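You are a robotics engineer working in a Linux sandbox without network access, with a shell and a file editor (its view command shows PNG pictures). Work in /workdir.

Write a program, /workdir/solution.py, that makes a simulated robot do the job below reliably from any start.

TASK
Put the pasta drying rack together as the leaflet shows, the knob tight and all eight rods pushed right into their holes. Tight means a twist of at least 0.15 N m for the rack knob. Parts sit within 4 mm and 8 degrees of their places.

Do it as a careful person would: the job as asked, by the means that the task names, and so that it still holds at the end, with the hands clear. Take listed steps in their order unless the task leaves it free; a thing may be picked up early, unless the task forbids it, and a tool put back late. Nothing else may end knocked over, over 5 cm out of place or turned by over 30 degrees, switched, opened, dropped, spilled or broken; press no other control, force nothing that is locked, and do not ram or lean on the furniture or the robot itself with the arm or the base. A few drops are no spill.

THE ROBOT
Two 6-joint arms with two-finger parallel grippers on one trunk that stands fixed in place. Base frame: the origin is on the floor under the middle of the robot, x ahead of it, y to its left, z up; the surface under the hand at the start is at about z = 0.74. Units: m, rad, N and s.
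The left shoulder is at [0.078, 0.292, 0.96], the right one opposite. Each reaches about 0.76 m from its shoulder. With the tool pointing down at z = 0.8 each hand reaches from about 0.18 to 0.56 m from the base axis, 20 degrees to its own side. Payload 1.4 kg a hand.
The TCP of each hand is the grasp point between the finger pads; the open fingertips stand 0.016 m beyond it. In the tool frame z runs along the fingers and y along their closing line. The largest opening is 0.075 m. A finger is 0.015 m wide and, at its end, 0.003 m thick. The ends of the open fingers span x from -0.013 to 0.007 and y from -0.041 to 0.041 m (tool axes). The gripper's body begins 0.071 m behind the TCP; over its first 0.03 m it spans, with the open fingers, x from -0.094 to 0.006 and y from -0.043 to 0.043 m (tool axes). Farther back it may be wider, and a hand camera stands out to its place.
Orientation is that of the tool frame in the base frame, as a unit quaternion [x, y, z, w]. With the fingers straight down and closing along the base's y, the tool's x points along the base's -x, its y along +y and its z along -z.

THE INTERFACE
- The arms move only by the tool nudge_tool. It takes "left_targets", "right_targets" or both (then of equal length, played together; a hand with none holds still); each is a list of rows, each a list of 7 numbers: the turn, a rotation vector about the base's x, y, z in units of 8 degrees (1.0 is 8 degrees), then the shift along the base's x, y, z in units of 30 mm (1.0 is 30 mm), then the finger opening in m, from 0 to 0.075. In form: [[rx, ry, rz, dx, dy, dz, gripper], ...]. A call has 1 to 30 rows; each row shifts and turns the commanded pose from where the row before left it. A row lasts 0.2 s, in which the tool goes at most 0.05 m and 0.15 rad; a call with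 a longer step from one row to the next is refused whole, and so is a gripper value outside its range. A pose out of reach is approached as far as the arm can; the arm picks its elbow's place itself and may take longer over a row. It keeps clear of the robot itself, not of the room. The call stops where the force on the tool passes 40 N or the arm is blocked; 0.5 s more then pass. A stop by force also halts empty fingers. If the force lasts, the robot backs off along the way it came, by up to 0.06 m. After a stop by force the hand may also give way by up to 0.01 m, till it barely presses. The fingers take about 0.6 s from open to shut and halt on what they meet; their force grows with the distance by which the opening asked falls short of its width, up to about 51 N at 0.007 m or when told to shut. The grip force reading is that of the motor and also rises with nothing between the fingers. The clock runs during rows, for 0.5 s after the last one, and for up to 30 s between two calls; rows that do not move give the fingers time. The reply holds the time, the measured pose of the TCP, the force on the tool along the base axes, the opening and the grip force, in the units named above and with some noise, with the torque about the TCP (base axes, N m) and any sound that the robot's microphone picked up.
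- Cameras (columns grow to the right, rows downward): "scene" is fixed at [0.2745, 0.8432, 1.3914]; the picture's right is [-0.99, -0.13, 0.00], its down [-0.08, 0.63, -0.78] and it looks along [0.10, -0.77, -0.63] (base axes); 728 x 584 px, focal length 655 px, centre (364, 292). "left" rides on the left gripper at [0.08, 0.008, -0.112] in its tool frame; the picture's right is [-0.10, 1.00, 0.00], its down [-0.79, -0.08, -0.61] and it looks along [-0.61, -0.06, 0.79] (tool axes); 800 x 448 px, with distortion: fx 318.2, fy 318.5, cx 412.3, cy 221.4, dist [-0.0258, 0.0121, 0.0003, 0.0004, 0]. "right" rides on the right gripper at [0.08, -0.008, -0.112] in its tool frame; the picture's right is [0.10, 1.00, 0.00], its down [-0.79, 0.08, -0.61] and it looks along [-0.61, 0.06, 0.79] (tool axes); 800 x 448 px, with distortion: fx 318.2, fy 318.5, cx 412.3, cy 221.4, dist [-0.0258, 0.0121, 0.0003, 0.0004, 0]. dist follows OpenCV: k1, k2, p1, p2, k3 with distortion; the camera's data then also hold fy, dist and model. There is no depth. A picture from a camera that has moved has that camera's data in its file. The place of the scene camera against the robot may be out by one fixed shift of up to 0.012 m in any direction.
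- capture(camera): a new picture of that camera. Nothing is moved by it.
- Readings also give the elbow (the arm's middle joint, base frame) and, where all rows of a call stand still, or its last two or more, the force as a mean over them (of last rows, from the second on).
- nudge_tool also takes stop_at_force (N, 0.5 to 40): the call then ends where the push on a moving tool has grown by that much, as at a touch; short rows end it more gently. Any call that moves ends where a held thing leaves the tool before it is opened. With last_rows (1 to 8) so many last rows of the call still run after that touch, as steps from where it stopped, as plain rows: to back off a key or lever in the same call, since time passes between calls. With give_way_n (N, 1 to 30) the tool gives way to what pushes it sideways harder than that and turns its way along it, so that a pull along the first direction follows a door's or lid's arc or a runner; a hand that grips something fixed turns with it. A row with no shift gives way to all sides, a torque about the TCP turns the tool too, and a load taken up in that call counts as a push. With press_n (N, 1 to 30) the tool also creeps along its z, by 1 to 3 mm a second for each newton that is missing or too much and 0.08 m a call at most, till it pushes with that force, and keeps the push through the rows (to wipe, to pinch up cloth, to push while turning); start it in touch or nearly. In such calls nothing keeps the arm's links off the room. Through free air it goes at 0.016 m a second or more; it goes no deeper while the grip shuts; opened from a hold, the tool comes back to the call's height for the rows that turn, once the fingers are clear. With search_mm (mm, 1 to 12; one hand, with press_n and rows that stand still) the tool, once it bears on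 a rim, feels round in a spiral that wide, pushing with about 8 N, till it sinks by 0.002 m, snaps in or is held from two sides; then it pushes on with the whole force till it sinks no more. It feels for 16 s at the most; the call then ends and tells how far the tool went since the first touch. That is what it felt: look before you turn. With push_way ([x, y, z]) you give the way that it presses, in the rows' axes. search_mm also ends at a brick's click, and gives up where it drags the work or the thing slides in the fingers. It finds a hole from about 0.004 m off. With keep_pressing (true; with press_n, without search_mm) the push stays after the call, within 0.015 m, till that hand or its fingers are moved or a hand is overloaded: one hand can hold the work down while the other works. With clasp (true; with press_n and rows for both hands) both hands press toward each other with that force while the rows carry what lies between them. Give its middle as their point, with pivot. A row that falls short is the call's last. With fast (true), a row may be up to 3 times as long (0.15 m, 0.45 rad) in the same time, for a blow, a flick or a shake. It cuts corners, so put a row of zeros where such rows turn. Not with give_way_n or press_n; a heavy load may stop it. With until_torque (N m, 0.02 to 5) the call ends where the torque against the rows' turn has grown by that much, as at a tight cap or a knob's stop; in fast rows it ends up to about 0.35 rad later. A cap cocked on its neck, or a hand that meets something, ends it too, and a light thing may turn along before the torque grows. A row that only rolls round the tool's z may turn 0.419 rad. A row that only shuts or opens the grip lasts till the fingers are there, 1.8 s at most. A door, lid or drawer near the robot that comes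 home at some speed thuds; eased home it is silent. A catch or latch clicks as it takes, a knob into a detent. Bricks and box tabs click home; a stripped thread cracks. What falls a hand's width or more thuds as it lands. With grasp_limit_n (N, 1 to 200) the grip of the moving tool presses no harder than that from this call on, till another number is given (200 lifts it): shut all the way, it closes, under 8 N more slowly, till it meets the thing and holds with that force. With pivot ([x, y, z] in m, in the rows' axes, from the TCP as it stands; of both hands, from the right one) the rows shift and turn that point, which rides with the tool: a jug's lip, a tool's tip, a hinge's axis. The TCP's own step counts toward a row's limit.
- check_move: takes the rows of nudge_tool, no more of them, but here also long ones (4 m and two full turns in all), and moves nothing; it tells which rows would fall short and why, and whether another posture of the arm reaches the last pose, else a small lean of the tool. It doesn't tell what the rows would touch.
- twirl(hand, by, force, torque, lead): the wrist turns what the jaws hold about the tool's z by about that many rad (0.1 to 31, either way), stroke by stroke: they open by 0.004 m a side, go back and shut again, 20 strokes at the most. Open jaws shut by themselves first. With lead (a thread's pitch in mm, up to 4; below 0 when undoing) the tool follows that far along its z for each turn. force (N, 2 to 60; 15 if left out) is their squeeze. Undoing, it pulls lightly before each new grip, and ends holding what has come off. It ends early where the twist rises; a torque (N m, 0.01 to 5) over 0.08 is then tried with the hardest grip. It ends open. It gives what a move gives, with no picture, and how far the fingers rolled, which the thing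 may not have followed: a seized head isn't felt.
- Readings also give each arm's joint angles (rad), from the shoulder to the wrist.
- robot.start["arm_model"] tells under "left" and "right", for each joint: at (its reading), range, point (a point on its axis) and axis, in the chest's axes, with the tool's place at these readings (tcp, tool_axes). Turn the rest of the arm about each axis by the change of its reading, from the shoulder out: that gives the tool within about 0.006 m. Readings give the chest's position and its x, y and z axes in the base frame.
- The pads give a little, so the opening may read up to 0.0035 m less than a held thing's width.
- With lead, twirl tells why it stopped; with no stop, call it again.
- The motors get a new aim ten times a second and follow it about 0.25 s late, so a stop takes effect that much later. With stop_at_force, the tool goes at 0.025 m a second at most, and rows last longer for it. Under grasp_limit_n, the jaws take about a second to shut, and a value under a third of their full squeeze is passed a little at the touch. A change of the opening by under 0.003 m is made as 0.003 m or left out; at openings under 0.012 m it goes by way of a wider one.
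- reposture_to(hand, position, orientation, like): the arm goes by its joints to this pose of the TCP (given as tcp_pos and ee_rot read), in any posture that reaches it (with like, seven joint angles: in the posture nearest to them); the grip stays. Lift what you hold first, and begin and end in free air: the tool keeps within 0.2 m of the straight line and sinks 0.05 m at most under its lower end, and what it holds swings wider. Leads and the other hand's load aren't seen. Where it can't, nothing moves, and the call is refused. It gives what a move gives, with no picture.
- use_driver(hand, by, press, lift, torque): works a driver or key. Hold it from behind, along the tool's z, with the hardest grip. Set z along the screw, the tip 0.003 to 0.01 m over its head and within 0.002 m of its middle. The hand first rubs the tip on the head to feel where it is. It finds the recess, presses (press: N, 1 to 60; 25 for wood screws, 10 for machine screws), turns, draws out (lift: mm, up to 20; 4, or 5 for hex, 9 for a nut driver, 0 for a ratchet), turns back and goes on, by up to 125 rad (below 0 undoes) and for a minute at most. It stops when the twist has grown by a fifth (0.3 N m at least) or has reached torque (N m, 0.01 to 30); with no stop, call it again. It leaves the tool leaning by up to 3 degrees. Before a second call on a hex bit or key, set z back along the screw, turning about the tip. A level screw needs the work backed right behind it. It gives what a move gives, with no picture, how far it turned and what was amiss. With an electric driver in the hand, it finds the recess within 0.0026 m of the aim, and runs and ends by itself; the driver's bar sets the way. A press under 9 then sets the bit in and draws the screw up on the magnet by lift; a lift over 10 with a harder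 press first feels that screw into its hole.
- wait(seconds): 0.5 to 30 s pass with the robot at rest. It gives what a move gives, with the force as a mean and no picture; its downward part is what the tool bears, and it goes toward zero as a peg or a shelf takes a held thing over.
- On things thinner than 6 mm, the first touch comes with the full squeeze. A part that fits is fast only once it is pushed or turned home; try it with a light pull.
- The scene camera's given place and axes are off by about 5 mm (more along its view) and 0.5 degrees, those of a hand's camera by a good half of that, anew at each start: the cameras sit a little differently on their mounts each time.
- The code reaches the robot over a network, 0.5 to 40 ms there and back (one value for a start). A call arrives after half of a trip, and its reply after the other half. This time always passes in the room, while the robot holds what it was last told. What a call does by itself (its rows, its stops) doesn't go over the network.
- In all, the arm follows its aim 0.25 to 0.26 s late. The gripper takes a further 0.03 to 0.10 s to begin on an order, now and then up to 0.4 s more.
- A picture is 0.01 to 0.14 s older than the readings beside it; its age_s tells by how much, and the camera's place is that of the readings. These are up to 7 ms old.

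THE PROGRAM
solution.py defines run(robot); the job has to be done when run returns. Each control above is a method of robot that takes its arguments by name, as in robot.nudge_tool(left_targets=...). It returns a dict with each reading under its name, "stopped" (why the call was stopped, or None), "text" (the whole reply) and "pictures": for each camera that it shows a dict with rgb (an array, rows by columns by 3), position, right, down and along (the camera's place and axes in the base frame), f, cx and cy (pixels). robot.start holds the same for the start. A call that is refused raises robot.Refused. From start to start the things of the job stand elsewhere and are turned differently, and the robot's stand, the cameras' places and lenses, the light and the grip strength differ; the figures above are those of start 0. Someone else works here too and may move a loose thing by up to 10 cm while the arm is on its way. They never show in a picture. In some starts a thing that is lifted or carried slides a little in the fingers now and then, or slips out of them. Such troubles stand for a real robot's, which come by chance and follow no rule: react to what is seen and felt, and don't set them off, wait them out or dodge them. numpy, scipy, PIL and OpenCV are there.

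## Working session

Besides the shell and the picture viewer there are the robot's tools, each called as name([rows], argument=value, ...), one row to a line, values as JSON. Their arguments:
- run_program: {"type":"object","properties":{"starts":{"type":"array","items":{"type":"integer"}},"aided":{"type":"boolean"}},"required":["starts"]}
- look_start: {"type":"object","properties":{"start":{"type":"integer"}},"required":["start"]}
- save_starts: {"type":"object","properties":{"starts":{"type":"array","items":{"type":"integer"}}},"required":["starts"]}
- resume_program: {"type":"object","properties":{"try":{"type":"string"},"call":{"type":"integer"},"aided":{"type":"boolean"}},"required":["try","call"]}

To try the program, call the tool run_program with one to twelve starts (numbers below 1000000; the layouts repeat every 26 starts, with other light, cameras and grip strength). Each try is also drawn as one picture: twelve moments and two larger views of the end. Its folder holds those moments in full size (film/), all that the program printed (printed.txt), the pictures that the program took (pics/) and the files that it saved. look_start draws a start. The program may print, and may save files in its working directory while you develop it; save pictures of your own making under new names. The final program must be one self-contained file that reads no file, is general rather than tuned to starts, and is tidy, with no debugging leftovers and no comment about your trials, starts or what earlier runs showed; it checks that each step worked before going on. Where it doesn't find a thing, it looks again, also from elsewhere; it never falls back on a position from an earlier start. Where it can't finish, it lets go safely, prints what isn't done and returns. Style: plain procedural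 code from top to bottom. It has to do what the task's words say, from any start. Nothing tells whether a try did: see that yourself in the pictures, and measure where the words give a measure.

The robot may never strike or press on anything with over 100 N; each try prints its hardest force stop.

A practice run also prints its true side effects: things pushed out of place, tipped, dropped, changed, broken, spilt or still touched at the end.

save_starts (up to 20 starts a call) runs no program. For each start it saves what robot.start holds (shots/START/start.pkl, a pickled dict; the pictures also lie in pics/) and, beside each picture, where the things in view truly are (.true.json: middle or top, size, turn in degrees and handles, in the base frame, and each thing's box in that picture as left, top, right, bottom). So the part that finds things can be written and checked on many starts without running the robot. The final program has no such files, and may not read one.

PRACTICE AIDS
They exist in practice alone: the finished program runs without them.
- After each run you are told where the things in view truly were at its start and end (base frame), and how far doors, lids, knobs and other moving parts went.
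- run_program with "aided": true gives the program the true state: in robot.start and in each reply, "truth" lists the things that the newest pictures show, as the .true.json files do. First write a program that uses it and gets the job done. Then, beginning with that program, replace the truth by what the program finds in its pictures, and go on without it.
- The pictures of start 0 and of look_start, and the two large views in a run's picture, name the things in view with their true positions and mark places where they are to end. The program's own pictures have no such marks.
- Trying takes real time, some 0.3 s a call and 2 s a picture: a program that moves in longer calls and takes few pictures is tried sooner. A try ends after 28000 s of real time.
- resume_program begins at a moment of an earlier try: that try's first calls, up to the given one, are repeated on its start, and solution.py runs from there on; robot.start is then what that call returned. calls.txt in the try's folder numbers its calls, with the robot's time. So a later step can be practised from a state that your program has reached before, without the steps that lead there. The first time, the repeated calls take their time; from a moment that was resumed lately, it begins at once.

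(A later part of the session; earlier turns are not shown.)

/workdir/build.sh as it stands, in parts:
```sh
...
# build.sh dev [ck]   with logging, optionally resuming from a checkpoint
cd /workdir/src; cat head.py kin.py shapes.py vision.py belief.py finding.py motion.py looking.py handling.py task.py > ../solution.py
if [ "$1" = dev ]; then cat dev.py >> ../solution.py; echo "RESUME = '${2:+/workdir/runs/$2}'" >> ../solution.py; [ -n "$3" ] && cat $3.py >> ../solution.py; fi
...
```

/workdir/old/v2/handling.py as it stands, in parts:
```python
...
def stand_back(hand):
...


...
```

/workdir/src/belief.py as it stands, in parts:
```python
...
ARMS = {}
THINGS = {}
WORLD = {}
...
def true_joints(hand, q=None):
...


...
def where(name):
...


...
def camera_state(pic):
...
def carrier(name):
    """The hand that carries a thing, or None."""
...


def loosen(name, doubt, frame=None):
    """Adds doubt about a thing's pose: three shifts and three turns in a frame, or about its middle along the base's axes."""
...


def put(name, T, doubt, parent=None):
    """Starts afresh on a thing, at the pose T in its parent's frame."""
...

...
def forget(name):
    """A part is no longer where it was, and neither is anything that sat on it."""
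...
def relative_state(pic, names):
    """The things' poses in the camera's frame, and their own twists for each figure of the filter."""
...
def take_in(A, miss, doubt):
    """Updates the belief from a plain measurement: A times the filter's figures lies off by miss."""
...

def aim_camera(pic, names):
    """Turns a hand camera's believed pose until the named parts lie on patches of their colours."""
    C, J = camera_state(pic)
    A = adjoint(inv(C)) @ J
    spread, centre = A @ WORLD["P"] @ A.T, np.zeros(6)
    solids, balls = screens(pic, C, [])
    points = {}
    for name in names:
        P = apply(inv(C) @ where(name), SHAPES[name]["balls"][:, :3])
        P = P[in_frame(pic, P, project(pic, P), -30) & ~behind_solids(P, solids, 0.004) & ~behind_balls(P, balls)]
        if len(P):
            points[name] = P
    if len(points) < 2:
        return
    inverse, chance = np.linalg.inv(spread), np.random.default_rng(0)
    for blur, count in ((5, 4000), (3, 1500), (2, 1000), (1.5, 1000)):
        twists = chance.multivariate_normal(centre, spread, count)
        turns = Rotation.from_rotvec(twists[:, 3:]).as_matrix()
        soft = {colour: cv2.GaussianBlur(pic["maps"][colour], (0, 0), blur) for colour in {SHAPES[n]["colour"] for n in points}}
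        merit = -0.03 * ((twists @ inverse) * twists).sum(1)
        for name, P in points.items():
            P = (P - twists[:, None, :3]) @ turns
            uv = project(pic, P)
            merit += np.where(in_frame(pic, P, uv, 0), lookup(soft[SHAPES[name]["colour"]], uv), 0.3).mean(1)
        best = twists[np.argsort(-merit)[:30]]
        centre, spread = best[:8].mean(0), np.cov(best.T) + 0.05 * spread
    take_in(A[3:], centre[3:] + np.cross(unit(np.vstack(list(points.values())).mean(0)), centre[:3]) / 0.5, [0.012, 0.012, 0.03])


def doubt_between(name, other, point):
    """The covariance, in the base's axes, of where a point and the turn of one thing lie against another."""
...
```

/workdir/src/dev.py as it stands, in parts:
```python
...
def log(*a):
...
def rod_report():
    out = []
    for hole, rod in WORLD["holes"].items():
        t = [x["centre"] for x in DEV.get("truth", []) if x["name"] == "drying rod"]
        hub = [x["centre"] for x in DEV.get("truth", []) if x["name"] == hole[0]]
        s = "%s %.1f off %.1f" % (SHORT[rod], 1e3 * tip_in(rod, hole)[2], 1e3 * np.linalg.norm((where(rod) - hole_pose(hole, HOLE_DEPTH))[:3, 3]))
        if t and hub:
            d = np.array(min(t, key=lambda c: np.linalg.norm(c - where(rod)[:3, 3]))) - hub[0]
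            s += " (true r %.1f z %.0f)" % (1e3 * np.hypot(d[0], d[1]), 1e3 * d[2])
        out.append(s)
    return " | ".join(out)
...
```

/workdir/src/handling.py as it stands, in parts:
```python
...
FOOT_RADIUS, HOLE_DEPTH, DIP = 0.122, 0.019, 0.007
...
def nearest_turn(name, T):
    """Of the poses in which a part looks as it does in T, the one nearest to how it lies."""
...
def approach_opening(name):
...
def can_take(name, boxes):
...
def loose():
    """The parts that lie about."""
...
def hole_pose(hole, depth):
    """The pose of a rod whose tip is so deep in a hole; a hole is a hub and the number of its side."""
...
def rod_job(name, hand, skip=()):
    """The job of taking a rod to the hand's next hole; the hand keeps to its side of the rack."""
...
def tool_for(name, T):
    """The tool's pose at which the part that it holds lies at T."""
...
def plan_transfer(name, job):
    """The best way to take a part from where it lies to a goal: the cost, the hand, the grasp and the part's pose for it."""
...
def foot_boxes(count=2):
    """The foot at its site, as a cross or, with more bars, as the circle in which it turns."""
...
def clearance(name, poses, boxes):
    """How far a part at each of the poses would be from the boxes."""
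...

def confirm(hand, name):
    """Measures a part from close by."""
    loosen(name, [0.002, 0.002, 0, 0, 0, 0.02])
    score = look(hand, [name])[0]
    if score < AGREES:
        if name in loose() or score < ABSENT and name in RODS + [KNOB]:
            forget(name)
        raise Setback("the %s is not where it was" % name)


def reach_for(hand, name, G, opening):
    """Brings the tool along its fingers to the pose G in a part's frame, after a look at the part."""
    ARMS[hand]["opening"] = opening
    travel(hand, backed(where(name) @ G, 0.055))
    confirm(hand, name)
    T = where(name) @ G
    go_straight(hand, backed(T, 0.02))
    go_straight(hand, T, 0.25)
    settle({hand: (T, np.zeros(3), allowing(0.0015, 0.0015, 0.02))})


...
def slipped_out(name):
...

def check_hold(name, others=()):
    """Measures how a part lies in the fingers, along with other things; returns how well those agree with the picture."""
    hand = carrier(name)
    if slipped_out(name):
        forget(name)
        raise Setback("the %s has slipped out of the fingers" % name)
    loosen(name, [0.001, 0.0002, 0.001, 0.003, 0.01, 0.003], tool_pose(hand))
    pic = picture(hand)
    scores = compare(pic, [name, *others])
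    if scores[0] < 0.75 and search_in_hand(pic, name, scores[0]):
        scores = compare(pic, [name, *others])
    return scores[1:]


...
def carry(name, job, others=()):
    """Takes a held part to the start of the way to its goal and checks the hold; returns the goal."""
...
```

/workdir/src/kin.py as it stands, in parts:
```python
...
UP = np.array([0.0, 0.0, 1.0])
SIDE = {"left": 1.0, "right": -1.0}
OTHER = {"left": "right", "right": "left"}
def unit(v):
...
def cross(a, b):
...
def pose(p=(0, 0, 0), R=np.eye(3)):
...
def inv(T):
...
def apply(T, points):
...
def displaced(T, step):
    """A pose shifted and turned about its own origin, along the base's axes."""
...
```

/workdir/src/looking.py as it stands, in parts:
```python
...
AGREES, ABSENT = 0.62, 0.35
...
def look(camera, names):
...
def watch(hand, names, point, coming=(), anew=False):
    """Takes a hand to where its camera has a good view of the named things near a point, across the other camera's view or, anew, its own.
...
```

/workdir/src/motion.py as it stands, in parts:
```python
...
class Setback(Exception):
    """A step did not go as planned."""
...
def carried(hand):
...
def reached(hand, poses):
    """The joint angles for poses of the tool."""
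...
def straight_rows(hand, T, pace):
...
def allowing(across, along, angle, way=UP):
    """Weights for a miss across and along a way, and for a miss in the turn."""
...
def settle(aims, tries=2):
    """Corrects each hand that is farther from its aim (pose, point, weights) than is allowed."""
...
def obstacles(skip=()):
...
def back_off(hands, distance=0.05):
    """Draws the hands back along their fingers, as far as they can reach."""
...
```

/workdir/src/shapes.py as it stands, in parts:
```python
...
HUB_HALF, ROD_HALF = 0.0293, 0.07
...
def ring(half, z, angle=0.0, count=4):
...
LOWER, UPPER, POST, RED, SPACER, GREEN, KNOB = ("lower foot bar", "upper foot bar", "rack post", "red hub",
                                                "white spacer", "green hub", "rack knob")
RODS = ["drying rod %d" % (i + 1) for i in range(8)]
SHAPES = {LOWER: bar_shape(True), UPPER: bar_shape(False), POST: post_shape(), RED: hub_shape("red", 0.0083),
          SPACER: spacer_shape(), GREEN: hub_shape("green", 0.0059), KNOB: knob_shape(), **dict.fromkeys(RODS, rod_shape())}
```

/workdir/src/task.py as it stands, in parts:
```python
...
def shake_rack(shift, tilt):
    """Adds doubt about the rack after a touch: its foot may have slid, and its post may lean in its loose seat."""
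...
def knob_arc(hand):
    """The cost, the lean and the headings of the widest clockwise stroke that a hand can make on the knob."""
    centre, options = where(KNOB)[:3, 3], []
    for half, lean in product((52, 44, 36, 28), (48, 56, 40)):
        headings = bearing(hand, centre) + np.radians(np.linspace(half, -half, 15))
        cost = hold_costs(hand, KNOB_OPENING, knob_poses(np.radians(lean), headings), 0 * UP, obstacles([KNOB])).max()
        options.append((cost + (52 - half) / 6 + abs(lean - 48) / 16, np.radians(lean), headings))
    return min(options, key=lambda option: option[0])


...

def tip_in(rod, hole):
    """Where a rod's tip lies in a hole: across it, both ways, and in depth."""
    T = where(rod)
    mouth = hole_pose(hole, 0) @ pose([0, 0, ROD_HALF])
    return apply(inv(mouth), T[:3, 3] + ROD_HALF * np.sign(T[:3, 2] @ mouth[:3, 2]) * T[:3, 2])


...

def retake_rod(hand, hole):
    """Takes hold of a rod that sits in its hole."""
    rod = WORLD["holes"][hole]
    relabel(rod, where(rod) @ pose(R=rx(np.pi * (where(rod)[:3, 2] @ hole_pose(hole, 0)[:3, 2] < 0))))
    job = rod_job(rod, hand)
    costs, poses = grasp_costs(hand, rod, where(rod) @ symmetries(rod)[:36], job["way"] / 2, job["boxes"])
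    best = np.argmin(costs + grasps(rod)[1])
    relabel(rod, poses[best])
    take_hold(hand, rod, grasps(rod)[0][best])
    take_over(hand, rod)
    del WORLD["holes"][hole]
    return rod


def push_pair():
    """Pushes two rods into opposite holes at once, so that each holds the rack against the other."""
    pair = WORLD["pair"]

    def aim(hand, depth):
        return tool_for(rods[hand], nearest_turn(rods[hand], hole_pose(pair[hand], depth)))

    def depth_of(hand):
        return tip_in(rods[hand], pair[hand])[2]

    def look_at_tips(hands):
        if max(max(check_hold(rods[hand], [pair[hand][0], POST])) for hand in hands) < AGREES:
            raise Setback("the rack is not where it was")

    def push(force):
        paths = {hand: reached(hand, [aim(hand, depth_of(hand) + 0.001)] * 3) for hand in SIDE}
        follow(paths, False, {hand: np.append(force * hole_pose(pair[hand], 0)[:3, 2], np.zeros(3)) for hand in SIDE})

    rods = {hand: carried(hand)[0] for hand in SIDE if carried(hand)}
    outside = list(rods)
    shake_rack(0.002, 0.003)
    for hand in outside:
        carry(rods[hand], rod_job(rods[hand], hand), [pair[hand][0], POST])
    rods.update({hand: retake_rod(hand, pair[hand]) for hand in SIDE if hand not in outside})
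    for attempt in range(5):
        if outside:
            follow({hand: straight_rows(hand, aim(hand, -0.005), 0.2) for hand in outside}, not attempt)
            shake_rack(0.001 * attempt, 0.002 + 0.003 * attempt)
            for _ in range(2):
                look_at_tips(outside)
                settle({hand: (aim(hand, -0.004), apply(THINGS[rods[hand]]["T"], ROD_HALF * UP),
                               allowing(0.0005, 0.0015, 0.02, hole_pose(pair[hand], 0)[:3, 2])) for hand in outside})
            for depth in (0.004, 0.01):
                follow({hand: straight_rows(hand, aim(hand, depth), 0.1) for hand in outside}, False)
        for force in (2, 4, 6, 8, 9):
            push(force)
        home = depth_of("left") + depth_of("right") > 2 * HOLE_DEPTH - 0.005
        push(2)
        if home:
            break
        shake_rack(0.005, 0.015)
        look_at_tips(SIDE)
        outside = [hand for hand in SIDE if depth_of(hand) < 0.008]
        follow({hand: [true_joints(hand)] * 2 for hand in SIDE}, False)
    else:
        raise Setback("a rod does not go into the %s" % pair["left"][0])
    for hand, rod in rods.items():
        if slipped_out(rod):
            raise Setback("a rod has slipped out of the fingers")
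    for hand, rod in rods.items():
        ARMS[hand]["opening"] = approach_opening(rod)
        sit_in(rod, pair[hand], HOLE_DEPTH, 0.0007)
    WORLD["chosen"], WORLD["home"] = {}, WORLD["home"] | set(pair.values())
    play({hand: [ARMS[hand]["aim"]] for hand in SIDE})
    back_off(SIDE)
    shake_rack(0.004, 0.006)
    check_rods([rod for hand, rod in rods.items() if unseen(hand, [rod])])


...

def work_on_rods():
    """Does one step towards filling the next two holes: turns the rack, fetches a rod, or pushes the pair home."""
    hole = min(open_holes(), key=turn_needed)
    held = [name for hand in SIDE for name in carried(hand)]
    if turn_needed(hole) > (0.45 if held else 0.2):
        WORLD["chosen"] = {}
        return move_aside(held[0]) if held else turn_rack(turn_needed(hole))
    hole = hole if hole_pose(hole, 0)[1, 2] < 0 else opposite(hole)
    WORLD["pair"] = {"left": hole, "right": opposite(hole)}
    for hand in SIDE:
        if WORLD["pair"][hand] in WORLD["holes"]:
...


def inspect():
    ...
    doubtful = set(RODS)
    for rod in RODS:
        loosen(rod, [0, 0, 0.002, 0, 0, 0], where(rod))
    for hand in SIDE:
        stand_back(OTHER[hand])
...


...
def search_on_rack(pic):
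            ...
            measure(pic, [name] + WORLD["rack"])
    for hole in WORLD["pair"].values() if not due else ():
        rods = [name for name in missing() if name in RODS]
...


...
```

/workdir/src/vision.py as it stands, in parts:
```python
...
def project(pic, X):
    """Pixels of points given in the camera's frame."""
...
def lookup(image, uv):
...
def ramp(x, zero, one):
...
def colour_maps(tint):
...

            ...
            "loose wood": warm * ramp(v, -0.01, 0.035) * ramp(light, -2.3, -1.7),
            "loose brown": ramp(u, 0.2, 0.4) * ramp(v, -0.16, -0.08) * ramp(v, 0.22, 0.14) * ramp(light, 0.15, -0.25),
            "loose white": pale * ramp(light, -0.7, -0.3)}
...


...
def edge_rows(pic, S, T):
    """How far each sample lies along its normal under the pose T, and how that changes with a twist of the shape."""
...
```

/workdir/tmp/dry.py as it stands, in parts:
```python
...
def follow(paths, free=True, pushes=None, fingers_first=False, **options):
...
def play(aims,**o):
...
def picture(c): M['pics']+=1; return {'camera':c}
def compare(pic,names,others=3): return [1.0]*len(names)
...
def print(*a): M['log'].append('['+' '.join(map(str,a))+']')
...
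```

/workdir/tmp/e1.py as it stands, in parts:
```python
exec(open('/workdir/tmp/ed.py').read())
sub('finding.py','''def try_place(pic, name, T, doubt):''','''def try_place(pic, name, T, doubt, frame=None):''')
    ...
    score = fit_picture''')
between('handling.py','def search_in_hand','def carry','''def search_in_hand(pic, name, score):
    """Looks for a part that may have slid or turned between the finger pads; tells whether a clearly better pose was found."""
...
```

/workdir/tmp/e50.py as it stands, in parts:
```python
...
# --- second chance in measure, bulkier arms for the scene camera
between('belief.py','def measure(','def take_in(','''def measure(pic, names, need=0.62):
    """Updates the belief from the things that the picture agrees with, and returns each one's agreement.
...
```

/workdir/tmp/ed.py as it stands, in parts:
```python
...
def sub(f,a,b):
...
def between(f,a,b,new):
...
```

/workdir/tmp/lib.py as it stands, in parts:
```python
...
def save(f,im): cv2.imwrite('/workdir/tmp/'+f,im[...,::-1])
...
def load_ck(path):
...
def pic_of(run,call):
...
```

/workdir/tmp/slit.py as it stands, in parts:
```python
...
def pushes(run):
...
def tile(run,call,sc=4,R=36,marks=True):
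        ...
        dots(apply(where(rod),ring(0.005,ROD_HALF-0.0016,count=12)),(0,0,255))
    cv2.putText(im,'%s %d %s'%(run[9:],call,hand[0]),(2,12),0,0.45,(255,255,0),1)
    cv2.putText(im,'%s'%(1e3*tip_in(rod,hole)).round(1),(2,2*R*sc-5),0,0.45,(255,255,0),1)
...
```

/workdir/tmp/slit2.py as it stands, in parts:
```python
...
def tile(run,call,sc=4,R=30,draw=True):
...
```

View /workdir/tmp/slit.png

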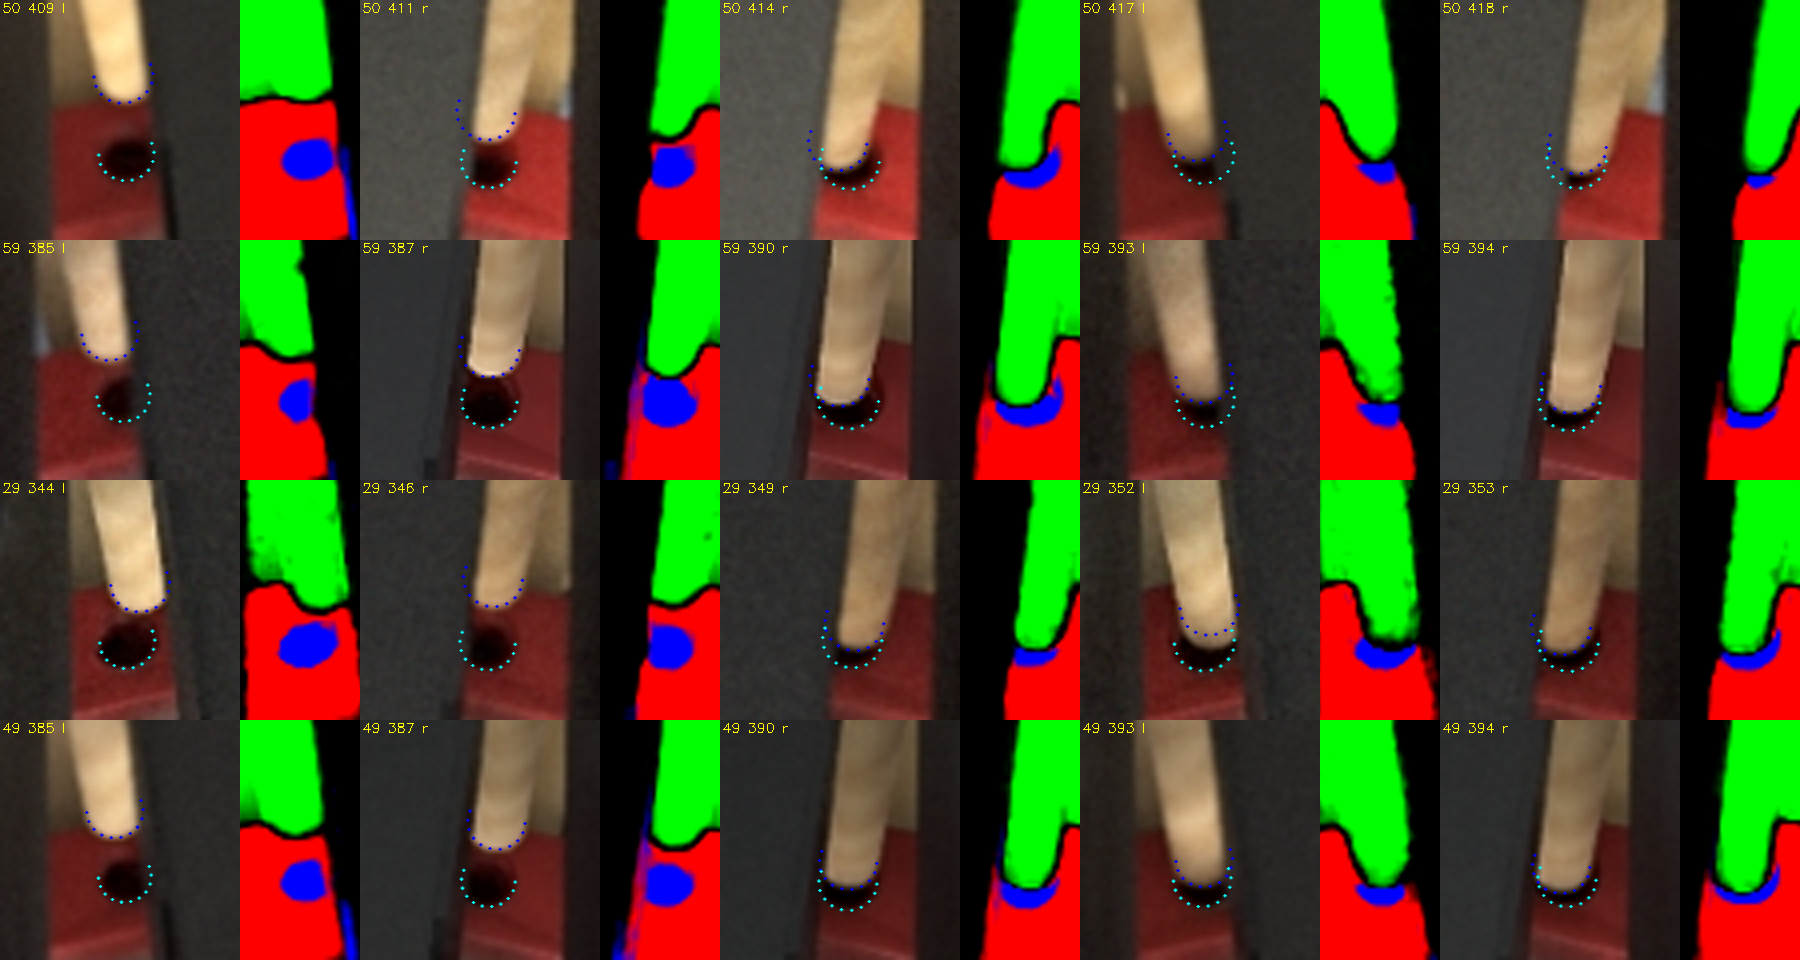

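```bash
cd /workdir; cp -r src src_047; cat > tmp/e48.py <<'EOF'
exec(open('/workdir/tmp/ed.py').read())
sub('vision.py','ramp(light, 0.15, -0.25),','ramp(light, 0.55, 0.15),')
# --- belief: arc measurement
sub('belief.py','''def aim_camera(pic, names):''','''def measure_arc(pic, name, centre, axis, inside, outside):
    """Updates the belief from the upper half of a circle, as wide as a rod, that parts two of the picture's maps on a thing."""
    (T,), A = relative_state(pic, [name])
    side, angles = unit(np.cross(axis, UP)), np.linspace(-1.75, 1.75, 21)[:, None]
    spokes = np.cos(angles) * np.cross(side, axis) + np.sin(angles) * side
    inner, outer = (project(pic, apply(T @ inv(where(name)), centre + radius * spokes)) for radius in (0.0041, 0.0059))
    shifts = np.mgrid[-7:7.1:0.25, -7:7.1:0.25].reshape(2, -1).T
    merit = (lookup(inside, inner + shifts[:, None]) * lookup(outside, outer + shifts[:, None])).mean(1)
    if merit.max() > 0.17:
        weights = np.maximum(merit - 0.75 * merit.max(), 0)
        spread, ways = eigh(np.cov(shifts.T, aweights=weights, bias=True))
        X = np.tile(apply(inv(where(name)), centre + 0.003 * spokes[10]), (2, 1))
        J = edge_rows(pic, {"X": X, "uv": project(pic, apply(T, X)), "normal": ways.T}, T)[1]
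        take_in(J @ A, np.average(shifts, 0, weights) @ ways, np.sqrt(spread + (0.15 / merit.max()) ** 2))


def aim_camera(pic, names):''')
# --- handling
between('handling.py','def confirm(hand, name):','def reach_for(','''def confirm(hand, name):
    """Measures a part from close by; the knob on the post is as well placed by the hub under it."""
    on_post = name == KNOB and name in WORLD["rack"]
    loosen(name, [0.002, 0.002, 0, 0, 0, 0.02])
    scores = look(hand, [name] + [GREEN] * on_post)
    gone = scores[0] < ABSENT and (name in RODS or on_post and not WORLD["tight"])
    if gone or max(scores) < AGREES:
        if gone or name in loose():
            forget(name)
        raise Setback("the %s is not where it was" % name)


''')
sub('handling.py','def check_hold(name, others=()):','def check_hold(name, others=(), pic=None):')
sub('handling.py','''    pic = picture(hand)
    scores = compare(pic, [name, *others])
    if scores[0] < 0.75''','''    pic = pic or picture(hand)
    scores = compare(pic, [name, *others])
    if scores[0] < 0.75''')
# --- task
sub('task.py','''        options.append((cost + (52 - half) / 6 + abs(lean - 48) / 16, np.radians(lean), headings))''',
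'''        cost += (52 - half) / 6 + abs(lean - 48) / 16 + WORLD["chance"].uniform(0, 0.7 * WORLD["failures"])
        options.append((cost, np.radians(lean), headings))''')
between('task.py','def tip_in(rod, hole):','def retake_rod(','''def mouth_of(hole):
    """The middle of a hole's opening, with z pointing in."""
    return hole_pose(hole, 0) @ pose([0, 0, ROD_HALF])


def tip_in(rod, hole):
    """Where a rod's tip lies in a hole: across it, both ways, and in depth."""
    T, mouth = where(rod), mouth_of(hole)
    return apply(inv(mouth), T[:3, 3] + ROD_HALF * np.sign(T[:3, 2] @ mouth[:3, 2]) * T[:3, 2])


def choose_rod(hand):
    """The rod that a hand holds already or can best take to its hole; one that lies in the way of the foot goes first."""
    options = []
    for rod in sorted(set(RODS) - set(WORLD["holes"].values()) - set(WORLD["chosen"].values())):
        if carrier(rod):
            cost = -100 if carrier(rod) == hand else 100
        else:
            cost = min(plan_transfer(rod, rod_job(rod, hand))[0], 20) - 10 * SIDE[hand] * np.clip(where(rod)[1, 3] - where(RED)[1, 3], -0.1, 0.1)
            cost -= 30 * (clearance(rod, where(rod), foot_boxes(12)) < 0.005 and can_take(rod, obstacles([rod])))
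        options.append((cost, rod))
    return min(options)[1]


''')
sub('task.py','''    del WORLD["holes"][hole]
    return rod
''','''    del WORLD["holes"][hole]
    WORLD["home"] = WORLD["home"] - {hole}
    return rod


def sight_tip(rod, hole):
    """Measures a held rod's tip and the hole ahead of it, which show between the fingers; returns how well the rack agrees with the picture."""
    pic, hub = picture(carrier(rod)), hole[0]
    agreed = max(check_hold(rod, [hub, POST, LOWER, UPPER], pic))
    mouth, T = mouth_of(hole), where(rod)
    if agreed > AGREES and tip_in(rod, hole)[2] < 0.001:
        face = project(pic, apply(inv(camera_state(pic)[0]) @ mouth, ring(0.009, 0, count=24)))[None]
        colour, light = pic["maps"]["loose " + SHAPES[hub]["colour"]], np.log(pic["smooth"] + 4).mean(2)
        light -= np.average(lookup(light, face), weights=lookup(colour, face) + 1e-6)
        dark, wood = ramp(light, -0.25, -0.85), pic["maps"]["loose wood"] * ramp(light, -0.2, 0.3)
        loosen(hub, [0.0004, 0.0004, 0.0002, 0, 0, 0.015])
        measure_arc(pic, hub, apply(mouth, 0.001 * UP), mouth[:3, 2], dark, colour * (1 - dark))
        measure_arc(pic, rod, apply(T, (ROD_HALF - 0.0016) * UP), T[:3, 2], wood, dark + colour * (1 - dark))
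    return agreed
''')
between('task.py','def push_pair():','def work_on_rods():','''def push_pair():
    """Pushes two rods into opposite holes at once, so that each holds the rack against the other. Later tries aim a little to one side."""
    pair, aside = WORLD["pair"], dict.fromkeys(SIDE, np.zeros(2))

    def aim(hand, depth):
        T = hole_pose(pair[hand], depth) @ pose([*aside[hand] * (depth < 0.005), 0])
        return tool_for(rods[hand], nearest_turn(rods[hand], T))

    def depth_of(hand):
        return tip_in(rods[hand], pair[hand])[2]

    def look_at_tips(hands):
        if max(sight_tip(rods[hand], pair[hand]) for hand in hands) < AGREES:
            raise Setback("the rack is not where it was")

    def push(force):
        paths = {hand: reached(hand, [aim(hand, depth_of(hand) + 0.001)] * 3) for hand in SIDE}
        follow(paths, False, {hand: np.append(force * hole_pose(pair[hand], 0)[:3, 2], np.zeros(3)) for hand in SIDE})

    rods = {hand: carried(hand)[0] for hand in SIDE if carried(hand)}
    outside = list(rods)
    shake_rack(0.002, 0.003)
    for hand in outside:
        carry(rods[hand], rod_job(rods[hand], hand), [pair[hand][0], POST])
        sight_tip(rods[hand], pair[hand])
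    rods.update({hand: retake_rod(hand, pair[hand]) for hand in SIDE if hand not in outside})
    for attempt in range(6):
        if outside:
            aside.update({hand: WORLD["chance"].uniform(-1, 1, 2) * 0.0015 * (attempt + WORLD["failures"] > 1) for hand in outside})
            follow({hand: straight_rows(hand, aim(hand, -0.007), 0.2) for hand in outside}, not attempt)
            shake_rack(0.001 * attempt, 0.002 + 0.003 * attempt)
            for _ in range(2):
                look_at_tips(outside)
                settle({hand: (aim(hand, -0.005), apply(THINGS[rods[hand]]["T"], ROD_HALF * UP),
                               allowing(0.0005, 0.0015, 0.02, hole_pose(pair[hand], 0)[:3, 2])) for hand in outside})
            for depth in (0.004, 0.01):
                follow({hand: straight_rows(hand, aim(hand, depth), 0.1) for hand in outside}, False)
        for force in (2, 4, 6, 8, 9, 2):
            push(force)
        if depth_of("left") + depth_of("right") > 2 * HOLE_DEPTH - 0.006:
            break
        shake_rack(0.005, 0.015)
        look_at_tips(SIDE)
        outside = [hand for hand in SIDE if depth_of(hand) < 0.008]
        follow({hand: [true_joints(hand)] * 2 for hand in SIDE}, False)
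    else:
        raise Setback("a rod does not go into the %s" % pair["left"][0])
    for hand, rod in rods.items():
        if slipped_out(rod):
            raise Setback("a rod has slipped out of the fingers")
    for hand, rod in rods.items():
        ARMS[hand]["opening"] = approach_opening(rod)
        sit_in(rod, pair[hand], HOLE_DEPTH, 0.0007)
    WORLD["chosen"], WORLD["home"] = {}, WORLD["home"] | set(pair.values())
    play({hand: [ARMS[hand]["aim"]] for hand in SIDE})
    back_off(SIDE)
    shake_rack(0.004, 0.006)
    check_rods([rod for hand, rod in rods.items() if unseen(hand, [rod])])


def sit_in(rod, hole, depth, doubt):
    """From now on a rod counts as sitting in a hole, where it may droop a little."""
    middle = mouth_of(hole) @ pose([0, 0, depth / 2])
    T = displaced(middle, np.append(np.zeros(3), 0.05 * np.cross(middle[:3, 2], UP))) @ pose([0, 0, depth / 2 - ROD_HALF])
    put(rod, inv(where(hole[0])) @ T, np.zeros(6), hole[0])
    loosen(rod, [0.0003, 0.0003, doubt, 0.02, 0.02, 0], middle)
    WORLD["holes"][hole] = rod


def unseen(camera, rods):
    """Measures rods in their holes, and returns those that the camera does not show there."""
    return [rod for rod, score in zip(rods, look(camera, [*rods, RED, GREEN, POST])) if score < AGREES]


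def standing_out():
    """The holes whose rods have been pushed home but do not look it."""
    return {hole for hole in WORLD["home"] if tip_in(WORLD["holes"][hole], hole)[2] < HOLE_DEPTH - 0.0025}


def check_rods(lost):
    """Looks from more places at the rods that have not been seen in their holes or that stand out, and notes which still do."""
    for view, camera in enumerate(["scene", *SIDE, *SIDE]):
        rods = sorted({*lost, *(WORLD["holes"][hole] for hole in standing_out())})
        if not rods:
            break
        if camera in SIDE:
            stand_back(OTHER[camera])
            watch(camera, rods, where(rods[view % len(rods)])[:3, 3], anew=view > 2)
        for hole, rod in WORLD["holes"].items():
            if rod in lost:
                sit_in(rod, hole, HOLE_DEPTH - 0.001, 0.001 * (2 + view))
        lost = [rod for rod in unseen(camera, rods) if rod in lost]
    for rod in lost:
        forget(rod)
    WORLD["home"] = WORLD["home"] - standing_out()
    if lost:
        raise Setback("a rod is not in its hole")


''')
sub('task.py','''    for rod in RODS:
        loosen(rod, [0, 0, 0.002, 0, 0, 0], where(rod))
''','''    for hole, rod in WORLD["holes"].items():
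        sit_in(rod, hole, HOLE_DEPTH, 0.002)
''')
sub('task.py','''    for hole in WORLD["pair"].values() if not due else ():''','''    for hole in product((RED, GREEN), range(4)) if WORLD["pair"] else ():''')
EOF
python3 tmp/e48.py; grep -n "def apply" -A3 src/kin.py; OMP_NUM_THREADS=1 python3 tmp/kn.py; cat tmp/dry.py
```

```text
58:def apply(T, points):
59-    return np.asarray(points, float) @ T[:3, :3].T + T[:3, 3]
60-
61-
047_start28 355 left {'rack knob': 0.8920218722808501, 'green hub': 0.8245632252787314} tint [[0.8, 0.92, 0.97], [-0.01, 0.05, 0.18], [-0.96, -0.5, -0.16]] table [-0.299  0.01   4.409] [-0.325  0.013  4.455]
047_start28 348 left {'rack knob': 0.7403129116562083, 'green hub': 0.8399555019036069} tint [[0.9, 0.95, 0.99], [0.03, 0.07, 0.1], [-0.76, -0.56, -0.36]] table [-0.297  0.01   4.402] [-0.427  0.655  3.769]
047_start51 336 left {'rack knob': 0.9782190830060306, 'green hub': 0.901403200377841} tint [[0.75, 0.87, 0.97], [-0.03, 0.04, 0.14], [-1.15, -0.8, -0.47]] table [-0.287  0.013  4.362] [-0.303  0.013  4.324]
047_start26 442 right {'rack knob': 0.9686152673172909, 'green hub': 0.8956217972712565} tint [[0.72, 0.82, 0.93], [-0.01, 0.03, 0.09], [-0.58, -0.32, -0.11]] table [-0.151 -0.002  4.601] [-0.158 -0.001  4.684]
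047_start50 375 left {'rack knob': 0.9775971353356304, 'green hub': 0.8075086217555015} tint [[0.75, 0.92, 1.02], [-0.01, 0.06, 0.19], [-1.28, -0.74, -0.4]] table [-0.12   0.017  4.717] [-0.137  0.016  4.659]
047_start49 235 right {'rack knob': 0.023417502730600975} tint [[-0.02, -0.01, 0.01], [-0.0, 0.0, 0.01], [0.07, 0.09, 0.11]] table [-0.182  0.002  4.669] [-0.182  0.002  4.72 ]
import sys
exec(open('/workdir/tmp/topview.py').read())
exec(compile(open('/workdir/src/task.py').read(),'task','exec'))
SHORT = {LOWER: "LO", UPPER: "UP", POST: "PO", RED: "RE", SPACER: "SP", GREEN: "GR", KNOB: "KN", **{r: "r%d" % (i + 1) for i, r in enumerate(RODS)}}
M={}
def follow(paths, free=True, pushes=None, fingers_first=False, **options):
    for h,Q in paths.items():
        ARMS[h]['q']=readings_for(h,np.asarray(Q)[-1])
        if ARMS[h]['opening']>0: ARMS[h]['width']=ARMS[h]['opening']
    M['rows']+=max(len(Q) for Q in paths.values())+2.5; M['calls']+=1
    stop=None
    if 'until_torque' in options:
        M['strokes']+=1; THINGS[KNOB]['T']=SEAT[KNOB][1].copy(); stop='torque' if M['strokes']>1 and options['until_torque']<.6 else None
    if pushes and all(np.linalg.norm(p)>5 for p in pushes.values()):
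        for h in paths:
            r=carried(h)[0]; ARMS[h]['q']=readings_for(h,reached(h,tool_for(r,nearest_turn(r,hole_pose(WORLD['pair'][h],.019)))))
    return {'stopped':stop,'left_moment':[0,0,.4*bool(stop)],'right_moment':[0,0,.4*bool(stop)]}
def play(aims,**o):
    for h in aims: ARMS[h]['width']=ARMS[h]['opening']
def pull_on(h): return np.zeros(6)
def grip(h,o):
    ARMS[h]['opening']=o; M['rows']+=6; M['calls']+=1
    ARMS[h]['width']=o or WIDTH[min(known(),key=lambda n:box_distance(tool_pose(h)[:3,3],part_boxes(n,where(n))))]-.001
def picture(c): M['pics']+=1; return {'camera':c}
def compare(pic,names,others=3): return [1.0]*len(names)
def take_stock(pic): pass
def search_missing(*a): pass
def relocate_rack(*a): return True
def survey(): pass
def seen_from(hand,q,names,point): return [1]*len(names)
def traced(f,fmt):
    def g(*a,**k):
        r=f(*a,**k); M['log'].append(fmt(r,*a)); return r
    return g
_draw=draw_in
def draw_in(name,hand,G,pinch,way):
    T=where(name); R=(T@G)[:3,:3]; _draw(name,hand,G,pinch,way); sink=way[2]; way=way*[1,1,0]
    c=(T@G@pose([0,0,.015]))[:3,3]*[1,1,0]; d=T[:3,3]*[1,1,0]-c
    for i in range(20):
        c2=c+way/20; a=0
        if not pinch and np.linalg.norm(d)>.005: a=np.cross(d,-way/20)[2]/(d@d+(.07 if name in(LOWER,UPPER) else .022)**2)
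        T=swung(shifted(T,way/20),c2,a); d=rz(a)@d; c=c2
    enter(name,T); M['log'].append('DRAW(%s,%s,%s,lean%.0f,tilt%.0f,%.0f)'%(SHORT[name],hand[0],'pinch%.0f'%(1e3*np.linalg.norm(G[:2,3])) if pinch else 'hole' if sink else 'hook',np.degrees(np.arccos(-R[2,2])),np.degrees(np.arcsin(R[2,1])),1e3*np.linalg.norm(way)))
_pick=pick
def pick(name,job):
    c=plan_transfer(name,job); _pick(name,job); M['log'].append('%s%s%.1f'%(SHORT[name],c[1][0],c[0]))
set_down=traced(set_down,lambda r,n,T:'>')
turn_rack=traced(turn_rack,lambda r,a:'turn%.0f'%np.degrees(a))
push_pair=traced(push_pair,lambda r:'=')
tighten=traced(tighten,lambda r:'T')
_lay=lay_lower_bar
def lay_lower_bar(): _lay(); M['im']=top(M['title'])
_print=print
def print(*a): M['log'].append('['+' '.join(map(str,a))+']')
class Refused(Exception): pass
def dry(s,seed):
    load_layout(s,seed); WORLD['robot'].Refused=Refused
    M.update(rows=0,calls=0,pics=0,strokes=0,log=[],title=str(s),im=None); t0=time.time()
    work(WORLD['robot'])
    _print(s,seed,'site',WORLD['site'][:2,3],'%.0fs sim%.0f calls%d pics%d'%(time.time()-t0,M['rows']*.2,M['calls'],M['pics']),' '.join(M['log']).replace('[The rack is together, its knob tight and its eight rods home.]','OK'),flush=True)
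    return M['im'] if M['im'] is not None else top(str(s))
if __name__=='__main__':
    seed=None if sys.argv[1]=='n' else int(sys.argv[1])
    ims=[dry(int(s),seed) for s in sys.argv[2:]]
    sheet(ims,4,'dry%s.png'%sys.argv[2],.5)
```

```bash
cd /workdir; cat > tmp/st.py <<'EOF'
exec(open('/workdir/tmp/slit.py').read().split("def tile")[0])
_ma=measure_arc
def one(run,call):
    global picture
    load_ck('/workdir/runs/%s/ck/%03d_m.pkl'%(run,call))
    pic=pic_of(run,call); hand=pic['camera']
    if not carried(hand): return
    rod=carried(hand)[0]; hole=WORLD['pair'][hand]
    picture=lambda c:pic
    notes=[]
    def ma(pic,name,*a):
        b=tip_in(rod,hole); _ma(pic,name,*a); notes.append('%s %s'%(name[:3],(1e3*(tip_in(rod,hole)-b)).round(1)))
    globals()['measure_arc']=ma
    t=time.time(); s=sight_tip(rod,hole)
    D=doubt_between(rod,hole[0],mouth_of(hole)[:3,3])[:3,:3]; R=mouth_of(hole)[:3,:3]
    print(run,call,hand[0],'%.2f'%s,'tip',(1e3*tip_in(rod,hole)).round(1),notes,'sd',(1e3*np.sqrt(np.diag(R.T@D@R))).round(1),'%.1fs'%(time.time()-t))
for a in sys.argv[1:]:
    run,k=a.split(':')
    for c,h in pushes(run)[int(k)][:6]: one(run,c)
EOF
OMP_NUM_THREADS=1 python3 tmp/st.py 047_start50:0 047_start59:0 047_start59:2 047_start29:1 047_start49:0 047_start35:3 047_start57:2
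```

```text
047_start50 409 l 0.99 tip [ -1.8  -2.4 -27.3] ['red [0.2 0.5 0.3]', 'dry [-0.8  0.1 -0.1]'] sd [0.9 0.5 1.7] 0.1s
047_start50 411 r 0.98 tip [  1.3   1.6 -24.4] ['red [-0.1  1.6 -0.2]', 'dry [0.5 0.2 0.1]'] sd [0.8 0.5 1.8] 0.5s
047_start50 413 l 0.98 tip [ 0.3 -1.2 -5.6] ['red [-0.  -0.1 -0.1]', 'dry [-1.2 -0.1 -0.1]'] sd [0.9 0.5 1.8] 0.2s
047_start50 414 r 0.98 tip [ 0.   2.6 -4.8] ['red [-0.1  1.2 -0.3]', 'dry [ 0.4 -0.   0. ]'] sd [0.8 0.5 1.9] 0.5s
047_start50 417 l 0.98 tip [-1.9  0.7 -3.1] ['red [0.1 0.  0.3]', 'dry [-1.5 -0.1  0. ]'] sd [0.9 0.5 1.8] 0.1s
047_start50 418 r 0.98 tip [-0.2 -0.7 -4.3] ['red [-0.1  1.4 -0.2]', 'dry [0.4 0.2 0.1]'] sd [0.9 0.6 1.9] 0.5s
047_start59 385 l 0.96 tip [ -1.7   0.3 -26.1] ['red [ 0.  -0.1  0.1]', 'dry [-1.5 -0.  -0.1]'] sd [1.  0.5 1.8] 0.5s
047_start59 387 r 0.99 tip [  1.3   0.8 -26.9] ['red [-0.1  1.1 -0.2]', 'dry [ 0.3  0.2 -0.1]'] sd [0.7 0.4 1.7] 0.1s
047_start59 389 l 0.99 tip [-0.9 -0.7 -5.6] ['red [-0.   0.  -0.1]', 'dry [-1.4 -0.2 -0. ]'] sd [0.9 0.5 1.9] 0.5s
047_start59 390 r 0.99 tip [-0.6  2.  -5.3] ['red [-0.1  0.5 -0.3]', 'dry [ 0.5  0.  -0.3]'] sd [0.7 0.5 1.7] 0.1s
047_start59 393 l 0.99 tip [-1.6 -0.4 -4.3] ['red [-0.1 -0.2 -0.3]', 'dry [-2.2 -0.1 -0.1]'] sd [0.9 0.5 1.9] 0.5s
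047_start59 394 r 0.99 tip [-0.6  0.  -4. ] ['red [-0.1  0.9 -0.3]', 'dry [ 0.3  0.1 -0.2]'] sd [0.8 0.4 1.8] 0.1s
047_start59 532 l 0.98 tip [  0.6   1.4 -25.5] ['red [-0.   0.6 -0.1]', 'dry [0. 0. 0.]'] sd [3.1 0.6 1.8] 0.7s
047_start59 534 r 0.99 tip [  3.7   3.3 -26.2] ['red [-0.4 -0.1 -0.5]', 'dry [ 0.4  0.  -0.2]'] sd [0.7 0.4 1.6] 0.2s
047_start59 536 l 0.98 tip [-1.5  0.4 -3.9] ['red [ 0.1 -0.   0.1]', 'dry [-1.8 -0.2 -0.1]'] sd [0.9 0.5 1.8] 0.6s
047_start59 537 r 0.99 tip [-1.1 -0.4 -6.3] ['red [-0.3  0.8 -0.4]', 'dry [ 0.6  0.1 -0.3]'] sd [0.7 0.4 1.7] 0.2s
047_start59 540 l 0.98 tip [ 0.9  0.5 -4.2] ['red [0.  0.1 0.1]', 'dry [0. 0. 0.]'] sd [2.7 0.5 1.9] 0.6s
047_start59 541 r 0.99 tip [-0.   0.2 -4. ] ['red [-0.4  0.6 -0.5]', 'dry [ 0.6  0.  -0.4]'] sd [0.7 0.4 1.7] 0.2s
047_start29 400 l 0.99 tip [ -1.9  -0.9 -27.6] ['red [-0.2 -0.7 -0.2]', 'dry [-0.2 -0.   0.1]'] sd [0.9 0.5 1.7] 0.3s
047_start29 402 r 0.99 tip [  3.2   2.7 -23.4] ['red [-0.5  1.9 -0.7]', 'dry [-0.1  0.1  0. ]'] sd [0.8 0.4 1.7] 0.7s
047_start29 404 l 0.99 tip [-0.7 -0.4 -5.1] ['red [-0.1 -1.  -0.3]', 'dry [ 0.1 -0.1  0. ]'] sd [0.9 0.4 1.8] 0.3s
047_start29 405 r 0.99 tip [ 0.5  1.6 -5.5] ['red [-0.4  1.3 -0.5]', 'dry [-0.4 -0.  -0. ]'] sd [0.8 0.4 1.8] 0.7s
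047_start29 408 l 0.99 tip [-0.2 -1.7 -5.4] ['red [-0.1 -0.8 -0.2]', 'dry [ 0.1 -0.  -0. ]'] sd [0.9 0.4 1.8] 0.2s
047_start29 409 r 0.99 tip [ 0.3  2.1 -2.7] ['red [-0.4  0.8 -0.5]', 'dry [-0.6 -0.  -0.1]'] sd [0.8 0.4 1.9] 0.7s
047_start49 385 l 0.98 tip [ -1.2  -0.4 -27.6] ['red [-0.1  0.1 -0.2]', 'dry [-1.2 -0.  -0.1]'] sd [0.9 0.5 1.8] 0.1s
047_start49 387 r 0.98 tip [ -0.5   0.1 -26.1] ['red [-0.1  1.2 -0.2]', 'dry [-0.2  0.   0.1]'] sd [0.8 0.5 1.7] 0.5s
047_start49 389 l 0.98 tip [ 0.1 -1.2 -4.1] ['red [-0.2 -0.2 -0.6]', 'dry [-1.1 -0.1 -0. ]'] sd [0.8 0.4 1.9] 0.1s
047_start49 390 r 0.99 tip [-0.1  0.3 -7. ] ['red [-0.3  1.  -0.6]', 'dry [ 0.6  0.  -0.3]'] sd [0.8 0.4 1.8] 0.1s
047_start49 393 l 0.98 tip [-1.  -0.7 -3.7] ['red [-0.1 -0.4 -0.2]', 'dry [-1.5 -0.1 -0. ]'] sd [0.9 0.4 1.9] 0.1s
047_start49 394 r 0.99 tip [ 0.7  1.2 -4.9] ['red [-0.1  0.7 -0.3]', 'dry [ 0.7 -0.  -0.4]'] sd [0.8 0.5 1.8] 0.1s
047_start35 663 l 0.88 tip [ -1.5  -1.5 -27.1] ['gre [-0.1 -0.1 -0.1]', 'dry [ 0.7  0.1 -0.6]'] sd [0.7 0.4 1.6] 0.6s
047_start35 665 r 0.93 tip [  2.6   3.1 -26.1] ['gre [-0.4  1.2 -0.3]', 'dry [ 0.1 -0.  -0. ]'] sd [0.7 0.5 1.7] 0.8s
047_start35 667 l 0.83 tip [ 0.2 -0.5 -5.1] ['gre [-0.2 -0.6 -0.2]', 'dry [ 0.9  0.2 -0.8]'] sd [0.7 0.4 1.6] 0.2s
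047_start35 668 r 0.96 tip [-2.1  1.5 -4.4] ['gre [-0.1  1.3 -0.1]', 'dry [ 0.2 -0.1 -0. ]'] sd [0.8 0.4 1.8] 0.3s
047_start35 671 l 0.84 tip [ 0.3 -0.5 -5.2] ['gre [-0.2 -0.8 -0.2]', 'dry [ 1.   0.2 -0.9]'] sd [0.8 0.4 1.6] 0.2s
047_start35 672 r 0.96 tip [-0.5  1.8 -3.8] ['gre [-0.2  1.3 -0.1]', 'dry [ 0.2 -0.1 -0. ]'] sd [0.8 0.4 1.9] 0.3s
047_start57 507 l 0.83 tip [ -1.2  -2.5 -27. ] ['gre [-0.1 -0.4 -0. ]', 'dry [ 0.4  0.2 -0. ]'] sd [0.8 0.5 1.7] 0.2s
047_start57 509 r 0.93 tip [  3.4   1.9 -25.1] ['gre [-0.1  0.2 -0.1]', 'dry [ 0.9 -0.2 -0.5]'] sd [0.7 0.5 1.6] 0.2s
047_start57 511 l 0.96 tip [-0.3  0.9 -5.5] ['gre [ 0.1 -0.3  0. ]', 'dry [ 0.2  0.1 -0. ]'] sd [0.8 0.5 1.8] 0.2s
047_start57 512 r 0.93 tip [-1.2  0.1 -5.5] ['gre [-0.1  0.4 -0. ]', 'dry [ 0.9 -0.2 -0.5]'] sd [0.7 0.4 1.6] 0.3s
047_start57 515 l 0.96 tip [ 2.5 -0.3 -2.2] ['gre [0. 0. 0.]', 'dry [ 0.4  0.1 -0. ]'] sd [0.8 0.7 1.9] 0.2s
047_start57 516 r 0.95 tip [ 1.2 -0.2 -4. ] ['gre [-0.2  0.4 -0.2]', 'dry [ 1.  -0.3 -0.7]'] sd [0.7 0.5 1.7] 0.3s
```

```bash
cd /workdir; cat > tmp/st2.py <<'EOF'
exec(open('/workdir/tmp/slit.py').read().split("def tile")[0])
_ma=measure_arc
def one(run,call,sc=4,R=30):
    global picture
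    load_ck('/workdir/runs/%s/ck/%03d_m.pkl'%(run,call))
    pic=pic_of(run,call); hand=pic['camera']
    if not carried(hand): return
    rod=carried(hand)[0]; hole=WORLD['pair'][hand]
    picture=lambda c:pic
    M=[];before=[]
    def arc(centre,axis):
        side,a=unit(np.cross(axis,UP)),np.linspace(-1.75,1.75,11)[:,None]
        return project(pic,apply(inv(camera_state(pic)[0]),centre+0.005*(np.cos(a)*np.cross(side,axis)+np.sin(a)*side)))
    def ma(pic,name,centre,axis,i,o):
        before.append(arc(centre,axis)); M.append((i,o)); _ma(pic,name,centre,axis,i,o)
    globals()['measure_arc']=ma
    s=sight_tip(rod,hole)
    mouth=mouth_of(hole);T=where(rod)
    c=project(pic,apply(inv(camera_state(pic)[0]),mouth[:3,3])); u,v=int(c[0]),int(c[1])-8
    def crop(im): return cv2.resize(cv2.copyMakeBorder(im,R,R,R,R,0)[v:v+2*R,u:u+2*R],None,fx=sc,fy=sc,interpolation=cv2.INTER_CUBIC)
    im=crop((255*(pic['rgb']/255)**.7).astype(np.uint8))
    im2=crop((255*np.dstack([M[0][1],M[1][0],M[0][0]])).astype(np.uint8)) if M else im*0
    for P,col in ((arc(apply(T,(ROD_HALF-.0016)*UP),T[:3,2]),(0,0,255)),(arc(apply(mouth,.001*UP),mouth[:3,2]),(0,255,255))):
        for a,b in P: cv2.circle(im,(int(round(((a-u+R+.5)*sc-.5)*4)),int(round(((b-v+R+.5)*sc-.5)*4))),4,col,-1,cv2.LINE_AA,2)
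    cv2.putText(im,'%s %d %s'%(run[9:],call,hand[0]),(42,12),0,0.45,(255,255,0),1)
    cv2.putText(im,'%s'%(1e3*tip_in(rod,hole)).round(1),(42,232),0,0.45,(255,255,0),1)
    return np.hstack([im[:,40:200],im2[:,60:180]])
rows=[]
for a in sys.argv[1:]:
    run,k=a.split(':')
    t=[one(run,c) for c,h in pushes(run)[int(k)][:6]]; t=[x for x in t if x is not None]
    rows.append(np.hstack(t+[t[0]*0]*(6-len(t))))
save('slit.png',np.vstack(rows))
EOF
OMP_NUM_THREADS=1 python3 tmp/st2.py 047_start59:2 047_start59:0 047_start35:3 047_start57:2 047_start49:0
```

```text
(no output)
```

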